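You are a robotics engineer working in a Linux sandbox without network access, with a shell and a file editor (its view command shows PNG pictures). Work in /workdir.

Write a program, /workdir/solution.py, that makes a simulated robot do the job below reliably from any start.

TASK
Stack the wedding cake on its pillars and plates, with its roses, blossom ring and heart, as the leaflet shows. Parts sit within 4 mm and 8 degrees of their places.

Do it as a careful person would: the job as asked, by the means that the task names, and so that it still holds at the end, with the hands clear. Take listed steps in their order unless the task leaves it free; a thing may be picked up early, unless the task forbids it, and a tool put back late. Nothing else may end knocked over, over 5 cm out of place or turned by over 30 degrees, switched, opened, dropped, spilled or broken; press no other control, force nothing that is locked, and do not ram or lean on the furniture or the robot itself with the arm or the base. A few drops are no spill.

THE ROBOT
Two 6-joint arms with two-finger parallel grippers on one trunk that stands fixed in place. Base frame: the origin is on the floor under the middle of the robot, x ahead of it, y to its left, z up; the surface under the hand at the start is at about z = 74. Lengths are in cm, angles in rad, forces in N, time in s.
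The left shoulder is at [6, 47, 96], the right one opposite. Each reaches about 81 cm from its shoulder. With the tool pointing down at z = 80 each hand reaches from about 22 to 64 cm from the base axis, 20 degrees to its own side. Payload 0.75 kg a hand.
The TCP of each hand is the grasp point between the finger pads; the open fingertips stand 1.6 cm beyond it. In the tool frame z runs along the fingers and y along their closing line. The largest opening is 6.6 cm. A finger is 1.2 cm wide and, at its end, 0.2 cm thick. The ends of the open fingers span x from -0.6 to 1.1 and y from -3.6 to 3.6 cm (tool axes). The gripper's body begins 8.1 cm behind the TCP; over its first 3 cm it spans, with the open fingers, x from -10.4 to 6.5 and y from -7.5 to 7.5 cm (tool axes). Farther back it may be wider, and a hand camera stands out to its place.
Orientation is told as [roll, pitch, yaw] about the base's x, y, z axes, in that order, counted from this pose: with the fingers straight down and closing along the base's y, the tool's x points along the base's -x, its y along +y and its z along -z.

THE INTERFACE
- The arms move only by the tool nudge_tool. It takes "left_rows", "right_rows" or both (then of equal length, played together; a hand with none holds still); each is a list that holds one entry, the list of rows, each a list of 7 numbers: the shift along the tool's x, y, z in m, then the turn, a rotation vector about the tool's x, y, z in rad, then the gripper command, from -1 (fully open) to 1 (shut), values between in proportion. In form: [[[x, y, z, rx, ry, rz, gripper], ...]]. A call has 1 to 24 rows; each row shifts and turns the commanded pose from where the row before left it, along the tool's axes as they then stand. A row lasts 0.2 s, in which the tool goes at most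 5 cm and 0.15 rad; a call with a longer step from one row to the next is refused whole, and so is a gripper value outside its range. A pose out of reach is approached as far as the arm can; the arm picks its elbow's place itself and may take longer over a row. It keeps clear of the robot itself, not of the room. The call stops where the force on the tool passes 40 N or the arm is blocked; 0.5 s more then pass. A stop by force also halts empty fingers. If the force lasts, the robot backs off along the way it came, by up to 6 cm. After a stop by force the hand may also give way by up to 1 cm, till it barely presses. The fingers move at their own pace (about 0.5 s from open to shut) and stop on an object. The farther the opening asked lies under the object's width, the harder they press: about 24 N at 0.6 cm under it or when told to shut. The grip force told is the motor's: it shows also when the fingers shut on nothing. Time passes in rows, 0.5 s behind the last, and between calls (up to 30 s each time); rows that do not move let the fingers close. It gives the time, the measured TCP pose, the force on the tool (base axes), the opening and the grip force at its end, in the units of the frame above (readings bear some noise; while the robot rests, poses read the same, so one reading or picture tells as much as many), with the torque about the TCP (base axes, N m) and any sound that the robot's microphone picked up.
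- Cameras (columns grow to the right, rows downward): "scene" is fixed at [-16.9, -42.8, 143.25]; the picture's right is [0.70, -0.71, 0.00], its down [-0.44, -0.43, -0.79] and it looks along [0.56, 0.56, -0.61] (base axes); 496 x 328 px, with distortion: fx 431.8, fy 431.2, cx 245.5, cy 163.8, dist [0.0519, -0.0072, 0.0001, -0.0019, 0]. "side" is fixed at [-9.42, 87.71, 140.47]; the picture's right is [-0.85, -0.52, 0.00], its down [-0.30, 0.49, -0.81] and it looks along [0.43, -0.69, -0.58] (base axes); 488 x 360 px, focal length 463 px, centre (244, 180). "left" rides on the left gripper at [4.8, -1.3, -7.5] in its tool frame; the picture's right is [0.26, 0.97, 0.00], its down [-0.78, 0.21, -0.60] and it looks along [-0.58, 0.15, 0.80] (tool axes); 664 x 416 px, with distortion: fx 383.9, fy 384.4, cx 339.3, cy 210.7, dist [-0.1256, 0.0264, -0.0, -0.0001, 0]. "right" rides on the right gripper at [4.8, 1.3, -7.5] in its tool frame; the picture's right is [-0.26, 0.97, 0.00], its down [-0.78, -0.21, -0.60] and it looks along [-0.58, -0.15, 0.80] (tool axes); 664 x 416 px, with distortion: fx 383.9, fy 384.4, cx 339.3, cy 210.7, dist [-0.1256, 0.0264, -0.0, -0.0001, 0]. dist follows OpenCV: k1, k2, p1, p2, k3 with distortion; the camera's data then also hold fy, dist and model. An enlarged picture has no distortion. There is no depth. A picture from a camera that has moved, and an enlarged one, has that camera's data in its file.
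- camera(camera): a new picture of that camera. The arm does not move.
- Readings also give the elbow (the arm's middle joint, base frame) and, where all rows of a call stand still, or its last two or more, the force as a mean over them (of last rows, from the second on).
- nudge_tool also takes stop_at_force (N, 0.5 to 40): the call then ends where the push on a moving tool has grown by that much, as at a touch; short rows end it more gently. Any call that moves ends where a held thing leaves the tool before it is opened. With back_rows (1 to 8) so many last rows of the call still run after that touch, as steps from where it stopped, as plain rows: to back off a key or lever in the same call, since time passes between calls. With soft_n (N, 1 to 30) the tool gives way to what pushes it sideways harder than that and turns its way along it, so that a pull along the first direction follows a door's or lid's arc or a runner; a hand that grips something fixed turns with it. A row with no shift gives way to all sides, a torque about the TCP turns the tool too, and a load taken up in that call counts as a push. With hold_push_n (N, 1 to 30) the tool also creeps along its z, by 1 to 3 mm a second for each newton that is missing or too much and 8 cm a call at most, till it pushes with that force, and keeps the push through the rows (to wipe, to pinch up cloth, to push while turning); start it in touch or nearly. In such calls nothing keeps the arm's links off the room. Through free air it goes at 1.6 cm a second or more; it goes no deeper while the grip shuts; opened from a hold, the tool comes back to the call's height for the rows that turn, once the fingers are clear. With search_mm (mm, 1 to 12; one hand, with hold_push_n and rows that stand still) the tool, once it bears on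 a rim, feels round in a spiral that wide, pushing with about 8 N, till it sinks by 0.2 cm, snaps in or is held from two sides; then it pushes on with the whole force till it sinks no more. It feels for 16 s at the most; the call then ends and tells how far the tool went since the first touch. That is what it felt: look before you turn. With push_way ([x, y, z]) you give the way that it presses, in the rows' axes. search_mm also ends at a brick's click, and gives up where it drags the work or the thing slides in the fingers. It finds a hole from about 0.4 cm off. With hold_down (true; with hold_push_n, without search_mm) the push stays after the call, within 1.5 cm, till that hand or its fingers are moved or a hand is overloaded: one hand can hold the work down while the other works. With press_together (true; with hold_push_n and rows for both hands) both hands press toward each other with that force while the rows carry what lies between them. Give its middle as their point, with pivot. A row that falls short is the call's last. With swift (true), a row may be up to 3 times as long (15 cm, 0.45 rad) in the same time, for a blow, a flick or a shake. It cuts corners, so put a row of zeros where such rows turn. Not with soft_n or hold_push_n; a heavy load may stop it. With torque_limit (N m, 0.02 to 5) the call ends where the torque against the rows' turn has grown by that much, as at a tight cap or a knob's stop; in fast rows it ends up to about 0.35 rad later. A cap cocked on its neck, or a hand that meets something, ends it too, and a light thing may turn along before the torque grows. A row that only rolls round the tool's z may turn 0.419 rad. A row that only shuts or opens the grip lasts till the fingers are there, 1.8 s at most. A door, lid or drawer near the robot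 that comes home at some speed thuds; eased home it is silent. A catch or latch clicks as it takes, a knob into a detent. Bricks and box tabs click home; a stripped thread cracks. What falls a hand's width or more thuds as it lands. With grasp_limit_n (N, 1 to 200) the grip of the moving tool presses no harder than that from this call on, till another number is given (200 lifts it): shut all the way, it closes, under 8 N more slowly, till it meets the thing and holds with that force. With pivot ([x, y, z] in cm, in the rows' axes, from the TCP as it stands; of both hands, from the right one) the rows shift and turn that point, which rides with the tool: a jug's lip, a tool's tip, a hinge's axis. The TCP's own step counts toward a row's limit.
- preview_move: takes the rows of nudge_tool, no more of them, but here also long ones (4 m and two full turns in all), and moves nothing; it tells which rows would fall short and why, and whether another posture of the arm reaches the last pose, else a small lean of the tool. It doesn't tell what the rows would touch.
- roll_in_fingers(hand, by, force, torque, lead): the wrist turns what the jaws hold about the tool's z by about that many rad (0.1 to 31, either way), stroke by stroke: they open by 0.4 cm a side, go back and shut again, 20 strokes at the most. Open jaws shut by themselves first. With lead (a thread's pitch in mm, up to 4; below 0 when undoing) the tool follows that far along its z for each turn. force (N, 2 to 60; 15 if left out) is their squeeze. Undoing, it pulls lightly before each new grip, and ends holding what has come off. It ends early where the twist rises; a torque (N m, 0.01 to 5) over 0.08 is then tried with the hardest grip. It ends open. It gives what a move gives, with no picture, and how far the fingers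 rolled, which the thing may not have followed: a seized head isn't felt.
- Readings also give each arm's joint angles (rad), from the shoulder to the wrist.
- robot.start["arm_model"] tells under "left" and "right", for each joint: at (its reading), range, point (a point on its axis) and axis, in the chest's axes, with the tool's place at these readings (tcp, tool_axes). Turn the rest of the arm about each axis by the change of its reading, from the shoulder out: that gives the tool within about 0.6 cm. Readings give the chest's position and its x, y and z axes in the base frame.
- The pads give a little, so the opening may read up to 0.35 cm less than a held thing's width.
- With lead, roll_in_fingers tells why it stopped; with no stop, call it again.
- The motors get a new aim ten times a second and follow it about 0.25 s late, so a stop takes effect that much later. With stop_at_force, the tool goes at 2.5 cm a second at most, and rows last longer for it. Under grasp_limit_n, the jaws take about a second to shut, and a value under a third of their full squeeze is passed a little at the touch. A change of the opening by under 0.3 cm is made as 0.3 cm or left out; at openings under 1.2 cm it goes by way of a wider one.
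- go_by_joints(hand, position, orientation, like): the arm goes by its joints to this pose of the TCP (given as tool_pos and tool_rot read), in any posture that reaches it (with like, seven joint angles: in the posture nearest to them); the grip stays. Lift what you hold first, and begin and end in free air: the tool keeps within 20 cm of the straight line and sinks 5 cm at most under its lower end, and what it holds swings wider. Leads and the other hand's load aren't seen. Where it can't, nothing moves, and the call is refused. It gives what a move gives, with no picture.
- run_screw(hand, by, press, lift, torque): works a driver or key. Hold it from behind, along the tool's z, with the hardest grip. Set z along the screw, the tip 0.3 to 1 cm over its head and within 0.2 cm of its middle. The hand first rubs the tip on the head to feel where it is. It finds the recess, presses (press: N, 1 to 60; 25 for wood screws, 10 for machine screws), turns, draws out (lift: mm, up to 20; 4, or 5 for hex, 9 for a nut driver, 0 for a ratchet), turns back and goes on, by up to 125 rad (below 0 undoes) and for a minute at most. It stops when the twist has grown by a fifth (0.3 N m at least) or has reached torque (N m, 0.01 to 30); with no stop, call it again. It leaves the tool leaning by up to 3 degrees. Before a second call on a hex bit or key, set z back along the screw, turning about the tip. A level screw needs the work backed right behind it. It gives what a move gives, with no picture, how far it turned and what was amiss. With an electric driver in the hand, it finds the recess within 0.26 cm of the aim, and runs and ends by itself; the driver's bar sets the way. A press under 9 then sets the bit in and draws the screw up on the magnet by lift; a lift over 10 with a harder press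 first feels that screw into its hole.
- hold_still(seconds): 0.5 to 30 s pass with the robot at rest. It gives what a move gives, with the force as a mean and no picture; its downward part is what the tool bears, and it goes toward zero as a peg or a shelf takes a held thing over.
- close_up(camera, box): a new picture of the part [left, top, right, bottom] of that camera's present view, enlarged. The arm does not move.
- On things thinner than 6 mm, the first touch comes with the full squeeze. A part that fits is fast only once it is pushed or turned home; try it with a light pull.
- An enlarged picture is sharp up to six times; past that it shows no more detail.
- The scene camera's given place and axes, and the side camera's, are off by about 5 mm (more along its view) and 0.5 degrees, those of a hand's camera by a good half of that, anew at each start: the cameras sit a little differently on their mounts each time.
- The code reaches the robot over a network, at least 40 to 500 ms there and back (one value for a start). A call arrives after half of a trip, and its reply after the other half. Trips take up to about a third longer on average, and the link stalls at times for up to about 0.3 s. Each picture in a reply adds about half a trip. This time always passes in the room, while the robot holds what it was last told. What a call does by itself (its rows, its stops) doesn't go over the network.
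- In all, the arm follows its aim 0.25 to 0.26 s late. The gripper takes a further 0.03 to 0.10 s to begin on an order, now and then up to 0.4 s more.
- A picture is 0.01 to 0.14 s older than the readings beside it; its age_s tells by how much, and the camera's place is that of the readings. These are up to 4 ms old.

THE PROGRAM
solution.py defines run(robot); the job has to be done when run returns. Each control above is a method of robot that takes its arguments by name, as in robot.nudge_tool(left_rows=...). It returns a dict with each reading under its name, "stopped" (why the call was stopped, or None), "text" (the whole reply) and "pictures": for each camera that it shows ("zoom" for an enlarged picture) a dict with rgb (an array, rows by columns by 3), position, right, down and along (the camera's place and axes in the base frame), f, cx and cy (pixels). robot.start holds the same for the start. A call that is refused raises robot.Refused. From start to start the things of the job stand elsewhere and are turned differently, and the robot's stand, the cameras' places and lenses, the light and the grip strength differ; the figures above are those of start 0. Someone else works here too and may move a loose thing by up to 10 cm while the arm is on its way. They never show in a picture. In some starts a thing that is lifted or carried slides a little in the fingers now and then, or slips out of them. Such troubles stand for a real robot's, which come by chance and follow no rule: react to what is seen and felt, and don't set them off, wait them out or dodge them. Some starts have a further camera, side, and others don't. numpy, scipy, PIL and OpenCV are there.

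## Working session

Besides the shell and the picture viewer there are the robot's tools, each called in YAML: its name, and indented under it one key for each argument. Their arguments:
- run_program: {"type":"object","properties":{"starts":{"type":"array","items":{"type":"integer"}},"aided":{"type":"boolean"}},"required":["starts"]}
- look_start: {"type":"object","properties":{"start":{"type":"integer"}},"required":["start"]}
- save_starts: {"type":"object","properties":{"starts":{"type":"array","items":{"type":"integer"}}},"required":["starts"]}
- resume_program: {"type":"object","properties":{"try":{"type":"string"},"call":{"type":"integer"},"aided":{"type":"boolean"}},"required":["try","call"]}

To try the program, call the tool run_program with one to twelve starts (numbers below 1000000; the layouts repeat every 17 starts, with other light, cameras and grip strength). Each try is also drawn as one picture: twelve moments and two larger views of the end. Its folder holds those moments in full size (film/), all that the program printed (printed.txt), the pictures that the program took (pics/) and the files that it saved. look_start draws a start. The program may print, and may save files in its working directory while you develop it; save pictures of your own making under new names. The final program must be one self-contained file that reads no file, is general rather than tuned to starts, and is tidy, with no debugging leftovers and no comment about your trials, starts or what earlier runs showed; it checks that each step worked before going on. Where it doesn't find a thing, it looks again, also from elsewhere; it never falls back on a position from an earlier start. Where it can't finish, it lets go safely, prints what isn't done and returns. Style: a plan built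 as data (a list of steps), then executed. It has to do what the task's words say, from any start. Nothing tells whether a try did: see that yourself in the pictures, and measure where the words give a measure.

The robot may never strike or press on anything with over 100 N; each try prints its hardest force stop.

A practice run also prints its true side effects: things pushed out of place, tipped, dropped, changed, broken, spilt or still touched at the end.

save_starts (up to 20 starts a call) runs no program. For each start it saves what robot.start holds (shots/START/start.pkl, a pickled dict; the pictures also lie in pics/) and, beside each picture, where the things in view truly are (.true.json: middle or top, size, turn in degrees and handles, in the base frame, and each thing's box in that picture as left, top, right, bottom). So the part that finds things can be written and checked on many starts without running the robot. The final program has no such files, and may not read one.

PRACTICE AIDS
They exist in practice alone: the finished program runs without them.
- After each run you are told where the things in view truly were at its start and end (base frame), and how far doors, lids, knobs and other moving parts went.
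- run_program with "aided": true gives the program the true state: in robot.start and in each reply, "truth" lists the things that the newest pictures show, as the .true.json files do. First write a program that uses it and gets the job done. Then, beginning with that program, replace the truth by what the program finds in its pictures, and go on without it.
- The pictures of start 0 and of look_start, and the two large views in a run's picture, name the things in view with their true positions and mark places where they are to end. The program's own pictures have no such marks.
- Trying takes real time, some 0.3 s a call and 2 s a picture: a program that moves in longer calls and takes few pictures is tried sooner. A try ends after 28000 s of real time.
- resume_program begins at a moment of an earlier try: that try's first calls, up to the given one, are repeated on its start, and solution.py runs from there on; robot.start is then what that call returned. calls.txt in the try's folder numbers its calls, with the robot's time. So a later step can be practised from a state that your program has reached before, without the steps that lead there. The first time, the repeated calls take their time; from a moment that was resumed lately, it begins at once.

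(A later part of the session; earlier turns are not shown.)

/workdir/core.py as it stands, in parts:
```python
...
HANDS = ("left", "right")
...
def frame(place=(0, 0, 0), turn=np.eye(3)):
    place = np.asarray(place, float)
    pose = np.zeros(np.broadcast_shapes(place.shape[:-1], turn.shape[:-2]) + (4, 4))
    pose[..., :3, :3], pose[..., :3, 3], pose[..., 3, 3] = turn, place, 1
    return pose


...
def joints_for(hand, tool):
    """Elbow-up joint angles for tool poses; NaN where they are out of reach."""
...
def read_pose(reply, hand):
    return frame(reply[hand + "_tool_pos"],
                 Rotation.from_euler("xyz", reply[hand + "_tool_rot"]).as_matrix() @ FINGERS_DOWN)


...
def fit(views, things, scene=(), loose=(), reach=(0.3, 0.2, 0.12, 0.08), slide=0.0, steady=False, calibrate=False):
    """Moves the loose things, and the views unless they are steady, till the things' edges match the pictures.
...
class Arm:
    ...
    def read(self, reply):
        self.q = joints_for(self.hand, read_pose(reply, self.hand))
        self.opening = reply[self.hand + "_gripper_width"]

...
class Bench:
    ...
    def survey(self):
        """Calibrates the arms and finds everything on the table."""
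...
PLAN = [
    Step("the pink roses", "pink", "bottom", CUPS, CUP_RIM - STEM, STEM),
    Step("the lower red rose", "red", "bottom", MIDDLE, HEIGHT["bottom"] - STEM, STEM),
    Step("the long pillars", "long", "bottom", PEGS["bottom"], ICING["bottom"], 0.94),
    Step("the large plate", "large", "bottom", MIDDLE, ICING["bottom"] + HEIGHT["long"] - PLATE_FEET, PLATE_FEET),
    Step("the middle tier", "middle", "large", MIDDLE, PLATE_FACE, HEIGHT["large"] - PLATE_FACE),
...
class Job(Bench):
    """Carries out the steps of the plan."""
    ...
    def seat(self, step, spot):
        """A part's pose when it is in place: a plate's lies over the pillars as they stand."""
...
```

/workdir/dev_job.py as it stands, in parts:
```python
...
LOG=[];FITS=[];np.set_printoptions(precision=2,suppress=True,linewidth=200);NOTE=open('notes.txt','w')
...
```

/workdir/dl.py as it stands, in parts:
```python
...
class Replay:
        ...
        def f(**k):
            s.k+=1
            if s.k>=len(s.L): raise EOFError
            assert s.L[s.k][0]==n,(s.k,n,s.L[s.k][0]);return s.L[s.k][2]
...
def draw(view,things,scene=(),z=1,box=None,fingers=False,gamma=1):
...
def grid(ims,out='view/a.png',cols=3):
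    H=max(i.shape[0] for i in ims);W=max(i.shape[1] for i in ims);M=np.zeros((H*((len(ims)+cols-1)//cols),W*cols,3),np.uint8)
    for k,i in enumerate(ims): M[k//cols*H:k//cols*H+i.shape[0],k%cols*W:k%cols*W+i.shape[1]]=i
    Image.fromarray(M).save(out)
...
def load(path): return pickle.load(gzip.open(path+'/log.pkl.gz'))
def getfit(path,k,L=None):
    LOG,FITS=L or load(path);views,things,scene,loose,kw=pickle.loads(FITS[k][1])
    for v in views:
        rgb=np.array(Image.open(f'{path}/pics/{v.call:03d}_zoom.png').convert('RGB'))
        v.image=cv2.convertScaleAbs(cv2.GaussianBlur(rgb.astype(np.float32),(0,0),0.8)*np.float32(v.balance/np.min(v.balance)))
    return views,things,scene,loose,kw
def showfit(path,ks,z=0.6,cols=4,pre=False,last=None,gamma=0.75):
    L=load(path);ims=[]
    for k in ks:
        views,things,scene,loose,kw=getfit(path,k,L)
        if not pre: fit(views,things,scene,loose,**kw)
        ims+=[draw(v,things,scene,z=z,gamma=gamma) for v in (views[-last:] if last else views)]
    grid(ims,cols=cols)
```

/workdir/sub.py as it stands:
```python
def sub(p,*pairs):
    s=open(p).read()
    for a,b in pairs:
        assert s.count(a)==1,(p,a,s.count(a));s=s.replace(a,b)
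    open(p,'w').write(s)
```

run_program:
  starts: [0,6]

```text
start 0: the program ran to its end; ended at 202 s after 72 calls; force stops 0; side effects: wd rose0 is still touched; picture: runs/015_start0/film.png
truly, at the start (base frame, cm): bottom cake tier middle [37.1, 14.5, 78.1], turned -87.0 degrees; pink sugar rose middle [35.8, 31.8, 76.4], turned -88.0 degrees; pink sugar rose middle [35.6, -1.3, 76.4], turned -90.0 degrees; pink sugar rose middle [35.6, 37.0, 76.4], turned -88.0 degrees; pink sugar rose middle [35.6, -6.5, 76.4], turned -90.0 degrees; red sugar rose middle [30.2, 31.5, 76.6], turned -88.0 degrees; long pillar middle [46.0, 32.1, 77.9], turned -88.0 degrees; long pillar middle [48.4, -0.2, 77.9], turned 175.0 degrees; long pillar middle [46.3, 40.7, 77.9], turned 49.0 degrees; long pillar middle [47.2, -8.6, 77.9], turned 80.0 degrees; large separator plate middle [33.2, -17.1, 76.5], turned -90.0 degrees; middle cake tier middle [47.0, 53.5, 78.0], turned -52.0 degrees; red sugar rose middle [30.0, -1.3, 76.6], turned -90.0 degrees; short pillar middle [41.0, 32.0, 77.1], turned -88.0 degrees; short pillar middle [40.8, -1.3, 77.1], turned -90.0 degrees; short pillar middle [40.8, 37.1, 77.1], turned -88.0 degrees
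truly, at the end (base frame, cm): bottom cake tier middle [37.1, 14.5, 78.1], turned -87.0 degrees; pink sugar rose middle [43.9, 14.8, 84.3], turned -118.0 degrees; pink sugar rose middle [35.6, -1.3, 76.4], turned -90.0 degrees; pink sugar rose middle [35.6, 37.0, 76.4], turned -88.0 degrees; pink sugar rose middle [35.6, -6.5, 76.4], turned -90.0 degrees; red sugar rose middle [30.2, 31.5, 76.6], turned -88.0 degrees; long pillar middle [46.0, 32.1, 77.9], turned -88.0 degrees; long pillar middle [48.4, -0.2, 77.9], turned 175.0 degrees; long pillar middle [46.3, 40.7, 77.9], turned 49.0 degrees; long pillar middle [47.2, -8.6, 77.9], turned 80.0 degrees; large separator plate middle [33.2, -17.1, 76.5], turned -90.0 degrees; middle cake tier middle [47.0, 53.5, 78.0], turned -52.0 degrees; red sugar rose middle [30.0, -1.3, 76.6], turned -90.0 degrees; short pillar middle [41.0, 32.0, 77.1], turned -88.0 degrees; short pillar middle [40.8, -1.3, 77.1], turned -90.0 degrees; short pillar middle [40.8, 37.1, 77.1], turned -88.0 degrees
most recent call last):
  File "solution.py", line 1908, in run
    for st in PLAN[:NSTEPS]: J.perform(st);dump(J)
                             ~~~~~~~~~^^^^
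  File "solution.py", line 1856, in perform
    self.advance(step, spots)
    ~~~~~~~~~~~~^^^^^^^^^^^^^
  File "solution.py", line 1849, in advance
    self.place(handling, step, vantages)
    ~~~~~~~~~~^^^^^^^^^^^^^^^^^^^^^^^^^^
  File "solution.py", line 1809, in place
    self.travel(watcher, watcher.calibration.joints(tool))
    ~~~~~~~~~~~^^^^^^^^^^^^^^^^^^^^^^^^^^^^^^^^^^^^^^^^^^^
  File "solution.py", line 1400, in travel
    raise Trouble(f"the {arm.hand} arm has no clear way")
<run_path>.Trouble: the right arm has no clear way

stacked 0 104 s cpu 27 MB 211 pics 26 calls 73 t 202.2

start 6: the program ran to its end; ended at 283 s after 123 calls; force stops 0; side effects: wd rose1 is still touched; picture: runs/015_start6/film.png
truly, at the start (base frame, cm): bottom cake tier middle [31.3, 10.5, 78.1], turned -90.0 degrees; pink sugar rose middle [30.6, 26.3, 76.4], turned -90.0 degrees; pink sugar rose middle [30.6, -6.3, 76.4], turned -90.0 degrees; pink sugar rose middle [28.9, 33.1, 76.4], turned 176.0 degrees; pink sugar rose middle [30.6, -11.5, 76.4], turned -90.0 degrees; red sugar rose middle [25.0, 26.3, 76.6], turned -90.0 degrees; long pillar middle [40.8, 26.3, 77.9], turned -90.0 degrees; long pillar middle [40.8, -6.3, 77.9], turned -90.0 degrees; long pillar middle [45.3, 26.8, 77.9], turned 35.0 degrees; long pillar middle [40.8, -11.5, 77.9], turned -90.0 degrees; large separator plate middle [28.2, -22.1, 76.5], turned -90.0 degrees; middle cake tier middle [44.5, 44.6, 78.0], turned -44.0 degrees; red sugar rose middle [25.0, -6.3, 76.6], turned -90.0 degrees; short pillar middle [37.4, 33.1, 77.1], turned 123.0 degrees; short pillar middle [35.8, -6.3, 77.1], turned -90.0 degrees; short pillar middle [33.6, 32.7, 77.1], turned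 139.0 degrees
truly, at the end (base frame, cm): bottom cake tier middle [31.3, 10.6, 78.1], turned -90.0 degrees; pink sugar rose middle [38.4, 10.6, 82.1], turned -107.0 degrees; pink sugar rose middle [23.8, 10.4, 84.5], turned -71.0 degrees; pink sugar rose middle [28.9, 33.1, 76.4], turned 176.0 degrees; pink sugar rose middle [30.5, -11.6, 76.4], turned -90.0 degrees; red sugar rose middle [25.0, 26.3, 76.6], turned -90.0 degrees; long pillar middle [40.8, 26.3, 77.9], turned -90.0 degrees; long pillar middle [40.7, -6.4, 77.9], turned -90.0 degrees; long pillar middle [45.3, 26.8, 77.9], turned 35.0 degrees; long pillar middle [40.7, -11.6, 77.9], turned -90.0 degrees; large separator plate middle [28.2, -22.2, 76.5], turned -90.0 degrees; middle cake tier middle [44.5, 44.6, 78.0], turned -44.0 degrees; red sugar rose middle [24.9, -6.4, 76.6], turned -90.0 degrees; short pillar middle [37.4, 33.1, 77.1], turned 123.0 degrees; short pillar middle [35.7, -6.4, 77.1], turned -90.0 degrees; short pillar middle [33.6, 32.7, 77.1], turned 139.0 degrees
(most recent call last):
  File "solution.py", line 1908, in run
    for st in PLAN[:NSTEPS]: J.perform(st);dump(J)
                             ~~~~~~~~~^^^^
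  File "solution.py", line 1856, in perform
    self.advance(step, spots)
    ~~~~~~~~~~~~^^^^^^^^^^^^^
  File "solution.py", line 1849, in advance
    self.place(handling, step, vantages)
    ~~~~~~~~~~^^^^^^^^^^^^^^^^^^^^^^^^^^
  File "solution.py", line 1809, in place
    self.travel(watcher, watcher.calibration.joints(tool))
    ~~~~~~~~~~~^^^^^^^^^^^^^^^^^^^^^^^^^^^^^^^^^^^^^^^^^^^
  File "solution.py", line 1400, in travel
    raise Trouble(f"the {arm.hand} arm has no clear way")
<run_path>.Trouble: the left arm has no clear way

stacked 1 147 s cpu 32 MB 209 pics 42 calls 124 t 282.5
```

```bash
cd /workdir; grep -v '^ \|^$\|^<run' runs/015_start6/notes.txt | cut -c1-190;  python3 -c "
from dl import *
showfit('runs/015_start6',[0,1,2,3,4],z=0.6,last=3,cols=4)"
```

```text
69 SURVEY missing []
69 PICK pink left [31.68 25.7  74.73] lean 0 tilt 30  spot 0 gap 1.6 cost 0.0
73    fit#0 1 pin 0.30/3 moved [ 0.21 -0.96 -0.04  0.   -0.    0.05] slack [-0.01  0.06  0.26  0.   -0.    0.  ]
75      glide 2 [ 0.47  1.15  0.77 -0.13 -0.28  0.03]
78      glide 3 [-0.26  0.1   1.51 -0.06 -0.1   0.22]
79   shut 2.55
80      glide 1 [0.17 1.45 0.71 0.23 0.05 0.1 ]
86    fit#1 3 bot 0.64/77 pin 0.66/19 moved [-0.92 -0.03 -1.62  0.81 -0.28 -0.4 ] slack [-0.25 -0.7   0.58  0.13  0.07 -0.04]
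90      glide 4 [ 1.37 -0.65  2.69 -0.44 -0.38 -0.1 ]
92    fit#2 5 bot 0.64/121 pin 0.66/32 moved [ 0.09 -0.04 -0.26  0.24 -0.17  0.25] slack [ 2.51  0.32  0.49 -0.15 -0.   -0.16]
96      glide 4 [-0.35 -0.97  0.05  0.16  0.06 -0.18]
98    fit#3 5 bot 0.61/101 pin 0.64/31 moved [ 0.04 -0.01 -0.01  0.03  0.21  0.55] slack [ 2.06  0.21  0.16 -0.03  0.02 -0.26]
98   align 1.54 [ 0.15 -0.76  0.68 -0.08 -0.09 -0.  ]
100      glide 2 [-0.06 -0.37  1.2   0.02 -0.11  0.26]
102    fit#4 5 bot 0.59/106 pin 0.63/23 moved [ 0.01 -0.01 -0.01  0.38  0.38 -0.04] slack [ 1.87  0.15  0.29 -0.04 -0.02 -0.29]
104      glide 2 [-0.37 -1.03  0.62 -0.05 -0.04 -0.08]
106    fit#5 5 bot 0.58/92 pin 0.58/16 moved [ 0.28 -0.34 -0.19 -0.25  0.6   0.18] slack [ 1.41  0.7  -0.15  0.09  0.02 -0.19]
106   align 0.10 [ 0.39 -0.22  0.95 -0.35 -0.57 -0.  ]
108      glide 1 [ 1.99 -1.2   0.26 -0.18 -0.34  0.15]
110    fit#6 2 bot 0.60/40 pin 0.47/5 moved [ 0.31 -0.32 -0.43 -0.3   0.26  0.09] slack [ 2.81 -0.18 -0.02 -0.08  0.2  -0.24]
110   CHECK True [-0.08 -0.09 -0.38  0.05  0.83  0.  ]
112 PICK pink right [31.27 -6.94 74.91] lean 0 tilt 30  spot 2 gap 1.6 cost 0.0
116    fit#7 1 pin 0.19/4 moved [ 0.47  0.15 -0.03 -0.02  0.01  0.04] slack [-0.03 -0.01  0.18  0.   -0.   -0.  ]
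118      glide 2 [-1.36 -0.69  0.39  0.07  0.22  0.18]
121      glide 3 [-0.9  -0.23  2.27  0.   -0.08  0.21]
122   shut 2.55
123      glide 1 [0.03 1.99 1.96 0.4  0.24 0.32]
124 EXC Traceback (most recent call last):Traceback (most recent call last):
  File "<string>", line 3, in <module>
    showfit('runs/015_start6',[0,1,2,3,4],z=0.6,last=3,cols=4)
    ~~~~~~~^^^^^^^^^^^^^^^^^^^^^^^^^^^^^^^^^^^^^^^^^^^^^^^^^^^
  File "/workdir/dl.py", line 70, in showfit
    views,things,scene,loose,kw=getfit(path,k,L)
                                ~~~~~~^^^^^^^^^^
  File "/workdir/dl.py", line 64, in getfit
    rgb=np.array(Image.open(f'{path}/pics/{v.call:03d}_zoom.png').convert('RGB'))
                 ~~~~~~~~~~^^^^^^^^^^^^^^^^^^^^^^^^^^^^^^^^^^^^^^
    fp = builtins.open(filename, "rb")
FileNotFoundError: [Errno 2] No such file or directory: 'runs/015_start6/pics/082_zoom.png'
```

View /workdir/view/a.png

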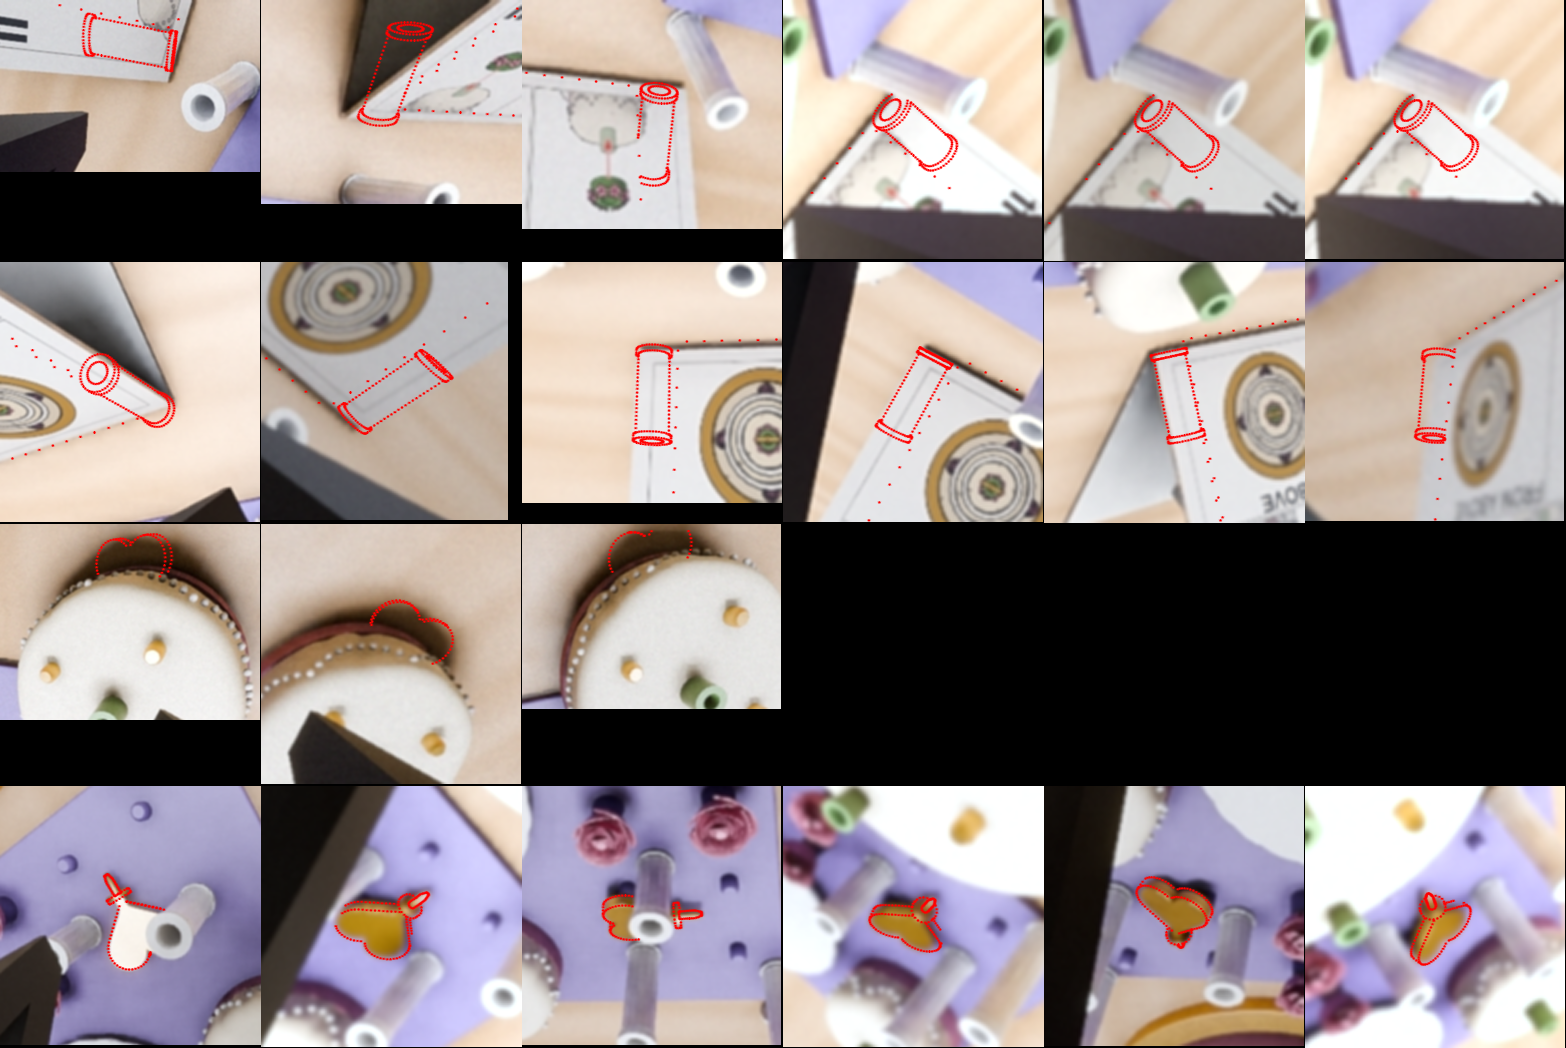

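```bash
cd /workdir; ls runs/015_start6/pics | grep png | tr '\n' ' '; grep -n close_up runs/015_start6/calls.txt | cut -d' ' -f1 | cut -d: -f2 | tr '\n' ' '; du -sh runs/015_start6; df -h /workdir | tail -1
```

```text
000_left.png 000_right.png 000_scene.png 000_side.png 002_zoom.png 005_zoom.png 009_zoom.png 012_zoom.png 016_zoom.png 019_zoom.png 023_zoom.png 027_zoom.png 031_zoom.png 034_zoom.png 036_zoom.png 040_zoom.png 043_zoom.png 047_zoom.png 049_zoom.png 052_zoom.png 054_zoom.png 058_zoom.png 060_zoom.png 064_zoom.png 068_zoom.png 072_zoom.png 075_zoom.png 079_zoom.png 081_zoom.png 086_zoom.png 089_zoom.png 094_zoom.png 106_zoom.png 108_zoom.png 109_zoom.png 115_zoom.png 116_zoom.png 121_zoom.png 122_zoom.png 125_zoom.png 126_zoom.png 130_zoom.png 131_zoom.png 134_zoom.png 135_zoom.png 142_zoom.png 2 4 7 9 12 14 17 20 23 25 27 30 32 35 37 39 41 44 46 49 52 55 57 60 62 66 68 72 82 84 85 90 91 96 97 100 101 104 105 108 109 115 22M	runs/015_start6
/dev/vda        252G  3.0G   79G   4% /
```

```bash
cd /workdir; python3 - <<'EOF'
from sub import sub
sub('dl.py',("        rgb=np.array(Image.open(f'{path}/pics/{v.call:03d}_zoom.png').convert('RGB'))","        rgb=np.array(Image.open(picfile(path,LOG,v.call)).convert('RGB'))"),
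("def getfit(","""def picfile(path,LOG,call):
    F=sorted((f for f in os.listdir(path+'/pics') if f.endswith('_zoom.png')),key=lambda f:int(f.split('_')[0]))
    return f'{path}/pics/'+F[sum(n=='close_up' for n,_,_ in LOG[:call])]
def getfit("""))
EOF
python3 -c "
from dl import *
L=load('runs/015_start6');ims=[]
for k,last in((0,1),(1,3),(3,2),(5,2),(6,2),(7,1)):
    views,things,scene,loose,kw=getfit('runs/015_start6',k,L);fit(views,things,scene,loose,**kw)
    ims+=[draw(v,things,scene,z=0.6,gamma=0.75) for v in views[-last:]]
grid(ims,cols=4)"
```

```text
(no output)
```

View /workdir/view/a.png

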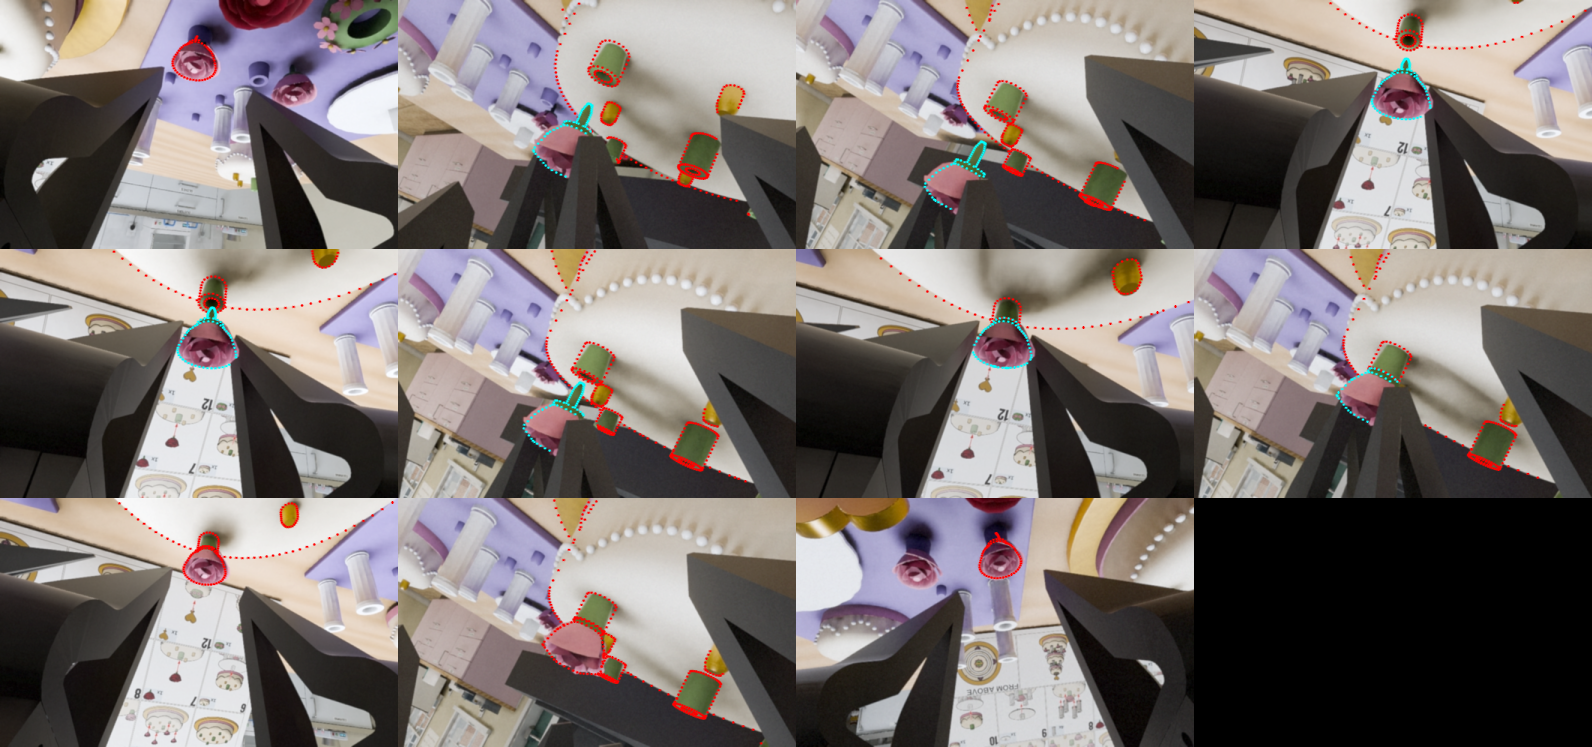

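```bash
cd /workdir; cat >> dl.py <<'EOF'
class Replay2:
    def __init__(s,path):
        s.path=path;s.L=load(path)[0];s.k=0;s.start=s.L[0][2]
        for c,p in s.start['pictures'].items(): p['rgb']=np.zeros(p['rgb'],np.uint8)
    def __getattr__(s,n):
        def f(**k):
            s.k+=1
            if s.k>=len(s.L): raise EOFError
            assert s.L[s.k][0]==n,(s.k,n,s.L[s.k][0]);r=s.L[s.k][2]
            if n=='close_up': r={'pictures':{'zoom':dict(r['pictures']['zoom'],rgb=np.array(Image.open(picfile(s.path,s.L,s.k)).convert('RGB')))}}
            return r
        return f
def state(path,k=-1,upto=None):
    """Job as it was at fit k, with the arms as read at call upto"""
    R=Replay2(path);L=load(path);J=Job(R);_,cal=pickle.load(open(path+'/survey.pkl','rb'))
    views,things,scene,loose,kw=getfit(path,k,L);fit(views,things,scene,loose,**kw)
    J.things=scene;J.cake=scene[0];J.unknown=[];J.doubt=(0.25,0.007)
    for t in scene:
        if t.seat: t.seat=([s for s in PLAN if s.name==t.seat[0]][0],t.seat[1])
    for h,a in J.arms.items():
        a.calibration,a.balance=cal[h];a.held=next((t for t in scene if t.holder==h),None)
        for n,_,r in L[0][:upto]:
            if h+'_tool_pos' in r: a.read(r)
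    return J
EOF
cat > t17.py <<'EOF'
from dl import *
L=load(sys.argv[1])[0];a,b=int(sys.argv[2]),int(sys.argv[3]);cmd={};last={}
for i,(n,k,r) in enumerate(L):
    if n=='start':
        for h in HANDS: cmd[h]=read_pose(r,h)
    if n!='nudge_tool': continue
    for h in HANDS:
        q=joints_for(h,read_pose(r,h))
        if h+'_rows' in k:
            c0=joints_for(h,cmd[h])
            for row in k[h+'_rows'][0]: cmd[h]=cmd[h]@frame(np.array(row[:3])*100,Rotation.from_rotvec(row[3:6]).as_matrix())
            c=joints_for(h,cmd[h])
            if a<=i<b: print(i,h[0],len(k[h+'_rows'][0]),'dcmd',np.degrees(c-c0),'dq',np.degrees(q-last[h]),'lag',np.degrees(c-q))
        last[h]=q
EOF
python3 t17.py runs/015_start6 70 124
```

```text
70 l 24 dcmd [ 64.54 -19.47  48.8  -57.69 -39.79 -31.49] dq [ 64.4  -19.36  48.36 -58.02 -39.76 -31.17] lag [ 0.19 -1.2   0.8  -0.52 -0.28 -0.  ]
71 l 7 dcmd [ 13.32  -3.19  11.32 -11.74 -10.3   -7.18] dq [ 13.16  -3.96  11.79 -12.14 -10.23  -7.27] lag [ 0.36 -0.43  0.33 -0.12 -0.36  0.09]
73 l 5 dcmd [-2.19  5.43 -1.25 -3.93 -2.93  3.67] dq [-1.88  4.12 -0.62 -4.14 -3.3   3.71] lag [ 0.05  0.87 -0.29  0.1   0.01  0.05]
74 l 3 dcmd [ 0.18 -1.03 -0.56  0.15  0.32 -0.41] dq [ 0.14 -0.03 -0.87  0.76  0.35 -0.96] lag [ 0.09 -0.13  0.02 -0.51 -0.02  0.6 ]
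75 l 5 dcmd [-2.1   4.71 -0.52 -5.54 -2.71  4.51] dq [-1.75  3.69 -0.42 -5.42 -2.26  4.62] lag [-0.27  0.89 -0.08 -0.63 -0.47  0.49]
76 l 3 dcmd [-0.25 -1.04  0.54 -0.08 -0.28 -0.3 ] dq [-0.44  0.05 -0.05 -0.1  -0.56 -0.6 ] lag [-0.08 -0.2   0.52 -0.61 -0.18  0.8 ]
77 l 3 dcmd [ 0.25 -0.49  0.28  0.03  0.33  0.47] dq [ 0.11 -0.02  0.23 -0.27  0.07  0.52] lag [ 0.06 -0.67  0.57 -0.31  0.08  0.74]
78 l 2 dcmd [0. 0. 0. 0. 0. 0.] dq [-0.02 -0.09  0.19 -0.04 -0.    0.27] lag [ 0.08 -0.58  0.38 -0.27  0.08  0.47]
79 l 9 dcmd [-0.   -5.82 -0.8   7.32  3.21 -9.02] dq [ 0.13 -5.64 -0.23  7.01  3.   -8.46] lag [-0.05 -0.76 -0.2   0.04  0.29 -0.1 ]
80 l 19 dcmd [  1.06  14.03 -36.76  17.82   9.72 -38.73] dq [  1.33  12.66 -36.62  17.63   9.83 -38.46] lag [-0.32  0.61 -0.34  0.23  0.18 -0.37]
81 r 21 dcmd [   0.6    62.16  -79.02   27.58   18.03 -124.75] dq [   0.91   61.88  -78.77   27.1    17.64 -123.68] lag [ 0.08  0.59 -0.4   0.26  0.12 -0.22]
83 r 6 dcmd [ -0.8    0.36   7.3    8.76 -11.46  -8.26] dq [ -0.5    0.31   6.56   8.72 -11.16  -8.26] lag [-0.21  0.64  0.34  0.3  -0.19 -0.22]
86 l 5 dcmd [ 0.05  1.76 -0.03 -0.51 -0.93  1.12] dq [-0.01  1.63 -0.03 -0.66 -0.73  0.98] lag [-0.19  0.55  0.05  0.26 -0.17 -0.14]
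87 l 3 dcmd [ 0.19 -1.35  0.49  0.   -0.03 -0.32] dq [-0.02 -0.03  0.13  0.24 -0.17 -0.35] lag [ 0.02 -0.76  0.41  0.03 -0.03 -0.11]
88 l 3 dcmd [ 0.1  -0.59  0.16 -0.24  0.26  0.26] dq [ 0.17  0.02  0.02 -0.18  0.39  0.2 ] lag [-0.05 -1.38  0.56 -0.03 -0.16 -0.05]
89 l 3 dcmd [-0.2  -0.51  0.06 -0.05 -0.25 -0.01] dq [ 0.   -0.2  -0.04  0.25  0.08 -0.19] lag [-0.26 -1.69  0.66 -0.33 -0.49  0.12]
92 l 3 dcmd [-0.12 -0.09 -0.78  0.26  0.27 -0.57] dq [-0.09 -0.17 -0.12  0.06 -0.05 -0.19] lag [-0.29 -1.62 -0.01 -0.13 -0.18 -0.26]
93 l 3 dcmd [ 0.02 -0.   -0.02 -0.08 -0.17  0.18] dq [-0.02  0.01 -0.39 -0.07  0.19 -0.13] lag [-0.25 -1.63  0.36 -0.14 -0.54  0.05]
94 l 3 dcmd [ 0.17 -0.01  0.49 -0.02 -0.28  0.17] dq [-0.04 -0.07  0.04  0.01 -0.44 -0.19] lag [-0.04 -1.58  0.8  -0.17 -0.37  0.4 ]
95 l 3 dcmd [ 0.1   1.15  0.31 -0.03  0.27  0.35] dq [-0.02 -0.07  0.57 -0.16 -0.05  0.65] lag [ 0.08 -0.36  0.54 -0.04 -0.05  0.1 ]
98 l 6 dcmd [ 0.06  2.33  0.83 -1.43 -2.    2.36] dq [ 0.17  1.47  0.47 -1.43 -1.36  2.32] lag [-0.03  0.5   0.91 -0.04 -0.7   0.14]
99 l 3 dcmd [-0.19  0.08  0.11 -0.12 -0.37 -0.34] dq [-0.15  0.11  0.3  -0.07 -0.73 -0.48] lag [-0.06  0.47  0.73 -0.09 -0.34  0.28]
102 l 3 dcmd [ 0.45  0.06 -0.67 -0.58  0.73  0.51] dq [ 0.22  0.05 -0.04 -0.61  0.35  0.47] lag [ 0.16  0.49  0.09 -0.06  0.04  0.32]
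103 l 3 dcmd [ 0.17  0.   -0.2  -0.01  0.23 -0.02] dq [ 0.06  0.01 -0.08 -0.05  0.16  0.02] lag [ 0.26  0.48 -0.03 -0.02  0.11  0.29]
106 l 2 dcmd [0. 0. 0. 0. 0. 0.] dq [ 0.22  0.05 -0.07 -0.09  0.1   0.39] lag [ 0.05  0.43  0.05  0.07  0.01 -0.1 ]
107 l 8 dcmd [ 2.44 -7.17  1.93  2.3   4.44 -1.39] dq [ 2.38 -5.43  1.48  2.67  4.44 -1.76] lag [ 0.11 -1.3   0.5  -0.3   0.01  0.27]
110 l 19 dcmd [-70.82 -35.61   1.11  41.04  26.13 -83.07] dq [-71.14 -35.76   2.13  41.79  25.82 -83.13] lag [ 0.43 -1.16 -0.52 -1.06  0.32  0.34]
111 l 2 dcmd [0. 0. 0. 0. 0. 0.] dq [ 0.05  0.02 -0.08 -0.13  0.17  0.08] lag [ 0.38 -1.18 -0.45 -0.93  0.15  0.26]
112 r 2 dcmd [0. 0. 0. 0. 0. 0.] dq [-0.    0.03 -0.    0.03  0.03 -0.47] lag [-0.1   0.19 -0.14  0.05 -0.02  0.37]
113 r 24 dcmd [ 18.8  -18.67  19.26 -71.89  -2.71 155.83] dq [ 18.58 -17.07  18.85 -71.89  -2.64 155.88] lag [ 0.12 -1.42  0.28  0.05 -0.09  0.31]
114 r 15 dcmd [ 12.08  -4.54  17.21 -38.7   -7.42  87.82] dq [ 11.82  -4.55  16.85 -38.69  -7.23  87.7 ] lag [ 0.38 -1.41  0.64  0.03 -0.28  0.43]
116 r 5 dcmd [-1.38  4.86 -1.44 -1.81 -2.27  1.31] dq [-1.1   2.29 -0.18 -2.05 -2.29  1.54] lag [ 0.1   1.16 -0.62  0.27 -0.26  0.21]
117 r 3 dcmd [ 0.24  0.53 -0.38  0.28  0.26 -0.28] dq [ 0.14  0.81 -0.71  0.01  0.36  0.2 ] lag [ 0.2   0.88 -0.29  0.54 -0.37 -0.27]
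118 r 5 dcmd [-1.4   3.08 -1.28 -1.7  -2.07  1.46] dq [-1.11  3.28 -1.23 -1.76 -1.97  1.27] lag [-0.09  0.69 -0.33  0.6  -0.46 -0.08]
119 r 3 dcmd [-0.06 -1.32  0.59  0.08 -0.08 -0.33] dq [-0.07 -0.02  0.01  0.26 -0.14 -0.12] lag [-0.08 -0.61  0.25  0.42 -0.4  -0.3 ]
120 r 3 dcmd [ 0.01 -0.58  0.3  -0.17  0.22 -0.11] dq [-0.09 -0.05  0.05 -0.2  -0.02  0.07] lag [ 0.02 -1.14  0.5   0.44 -0.16 -0.47]
121 r 2 dcmd [0. 0. 0. 0. 0. 0.] dq [ 0.    0.01 -0.07  0.16  0.3  -0.41] lag [ 0.02 -1.15  0.57  0.28 -0.47 -0.07]
122 r 9 dcmd [-0.03 -4.07 -0.98  4.21  3.36 -5.37] dq [ 0.1  -3.84 -0.03  3.54  3.3  -4.34] lag [-0.1  -1.38 -0.38  0.95 -0.41 -1.09]
123 r 19 dcmd [ 11.05  15.33 -37.61  15.    15.42 -27.35] dq [ 11.09  13.48 -37.6   15.39  15.29 -27.95] lag [-0.14  0.46 -0.39  0.55 -0.27 -0.49]
```

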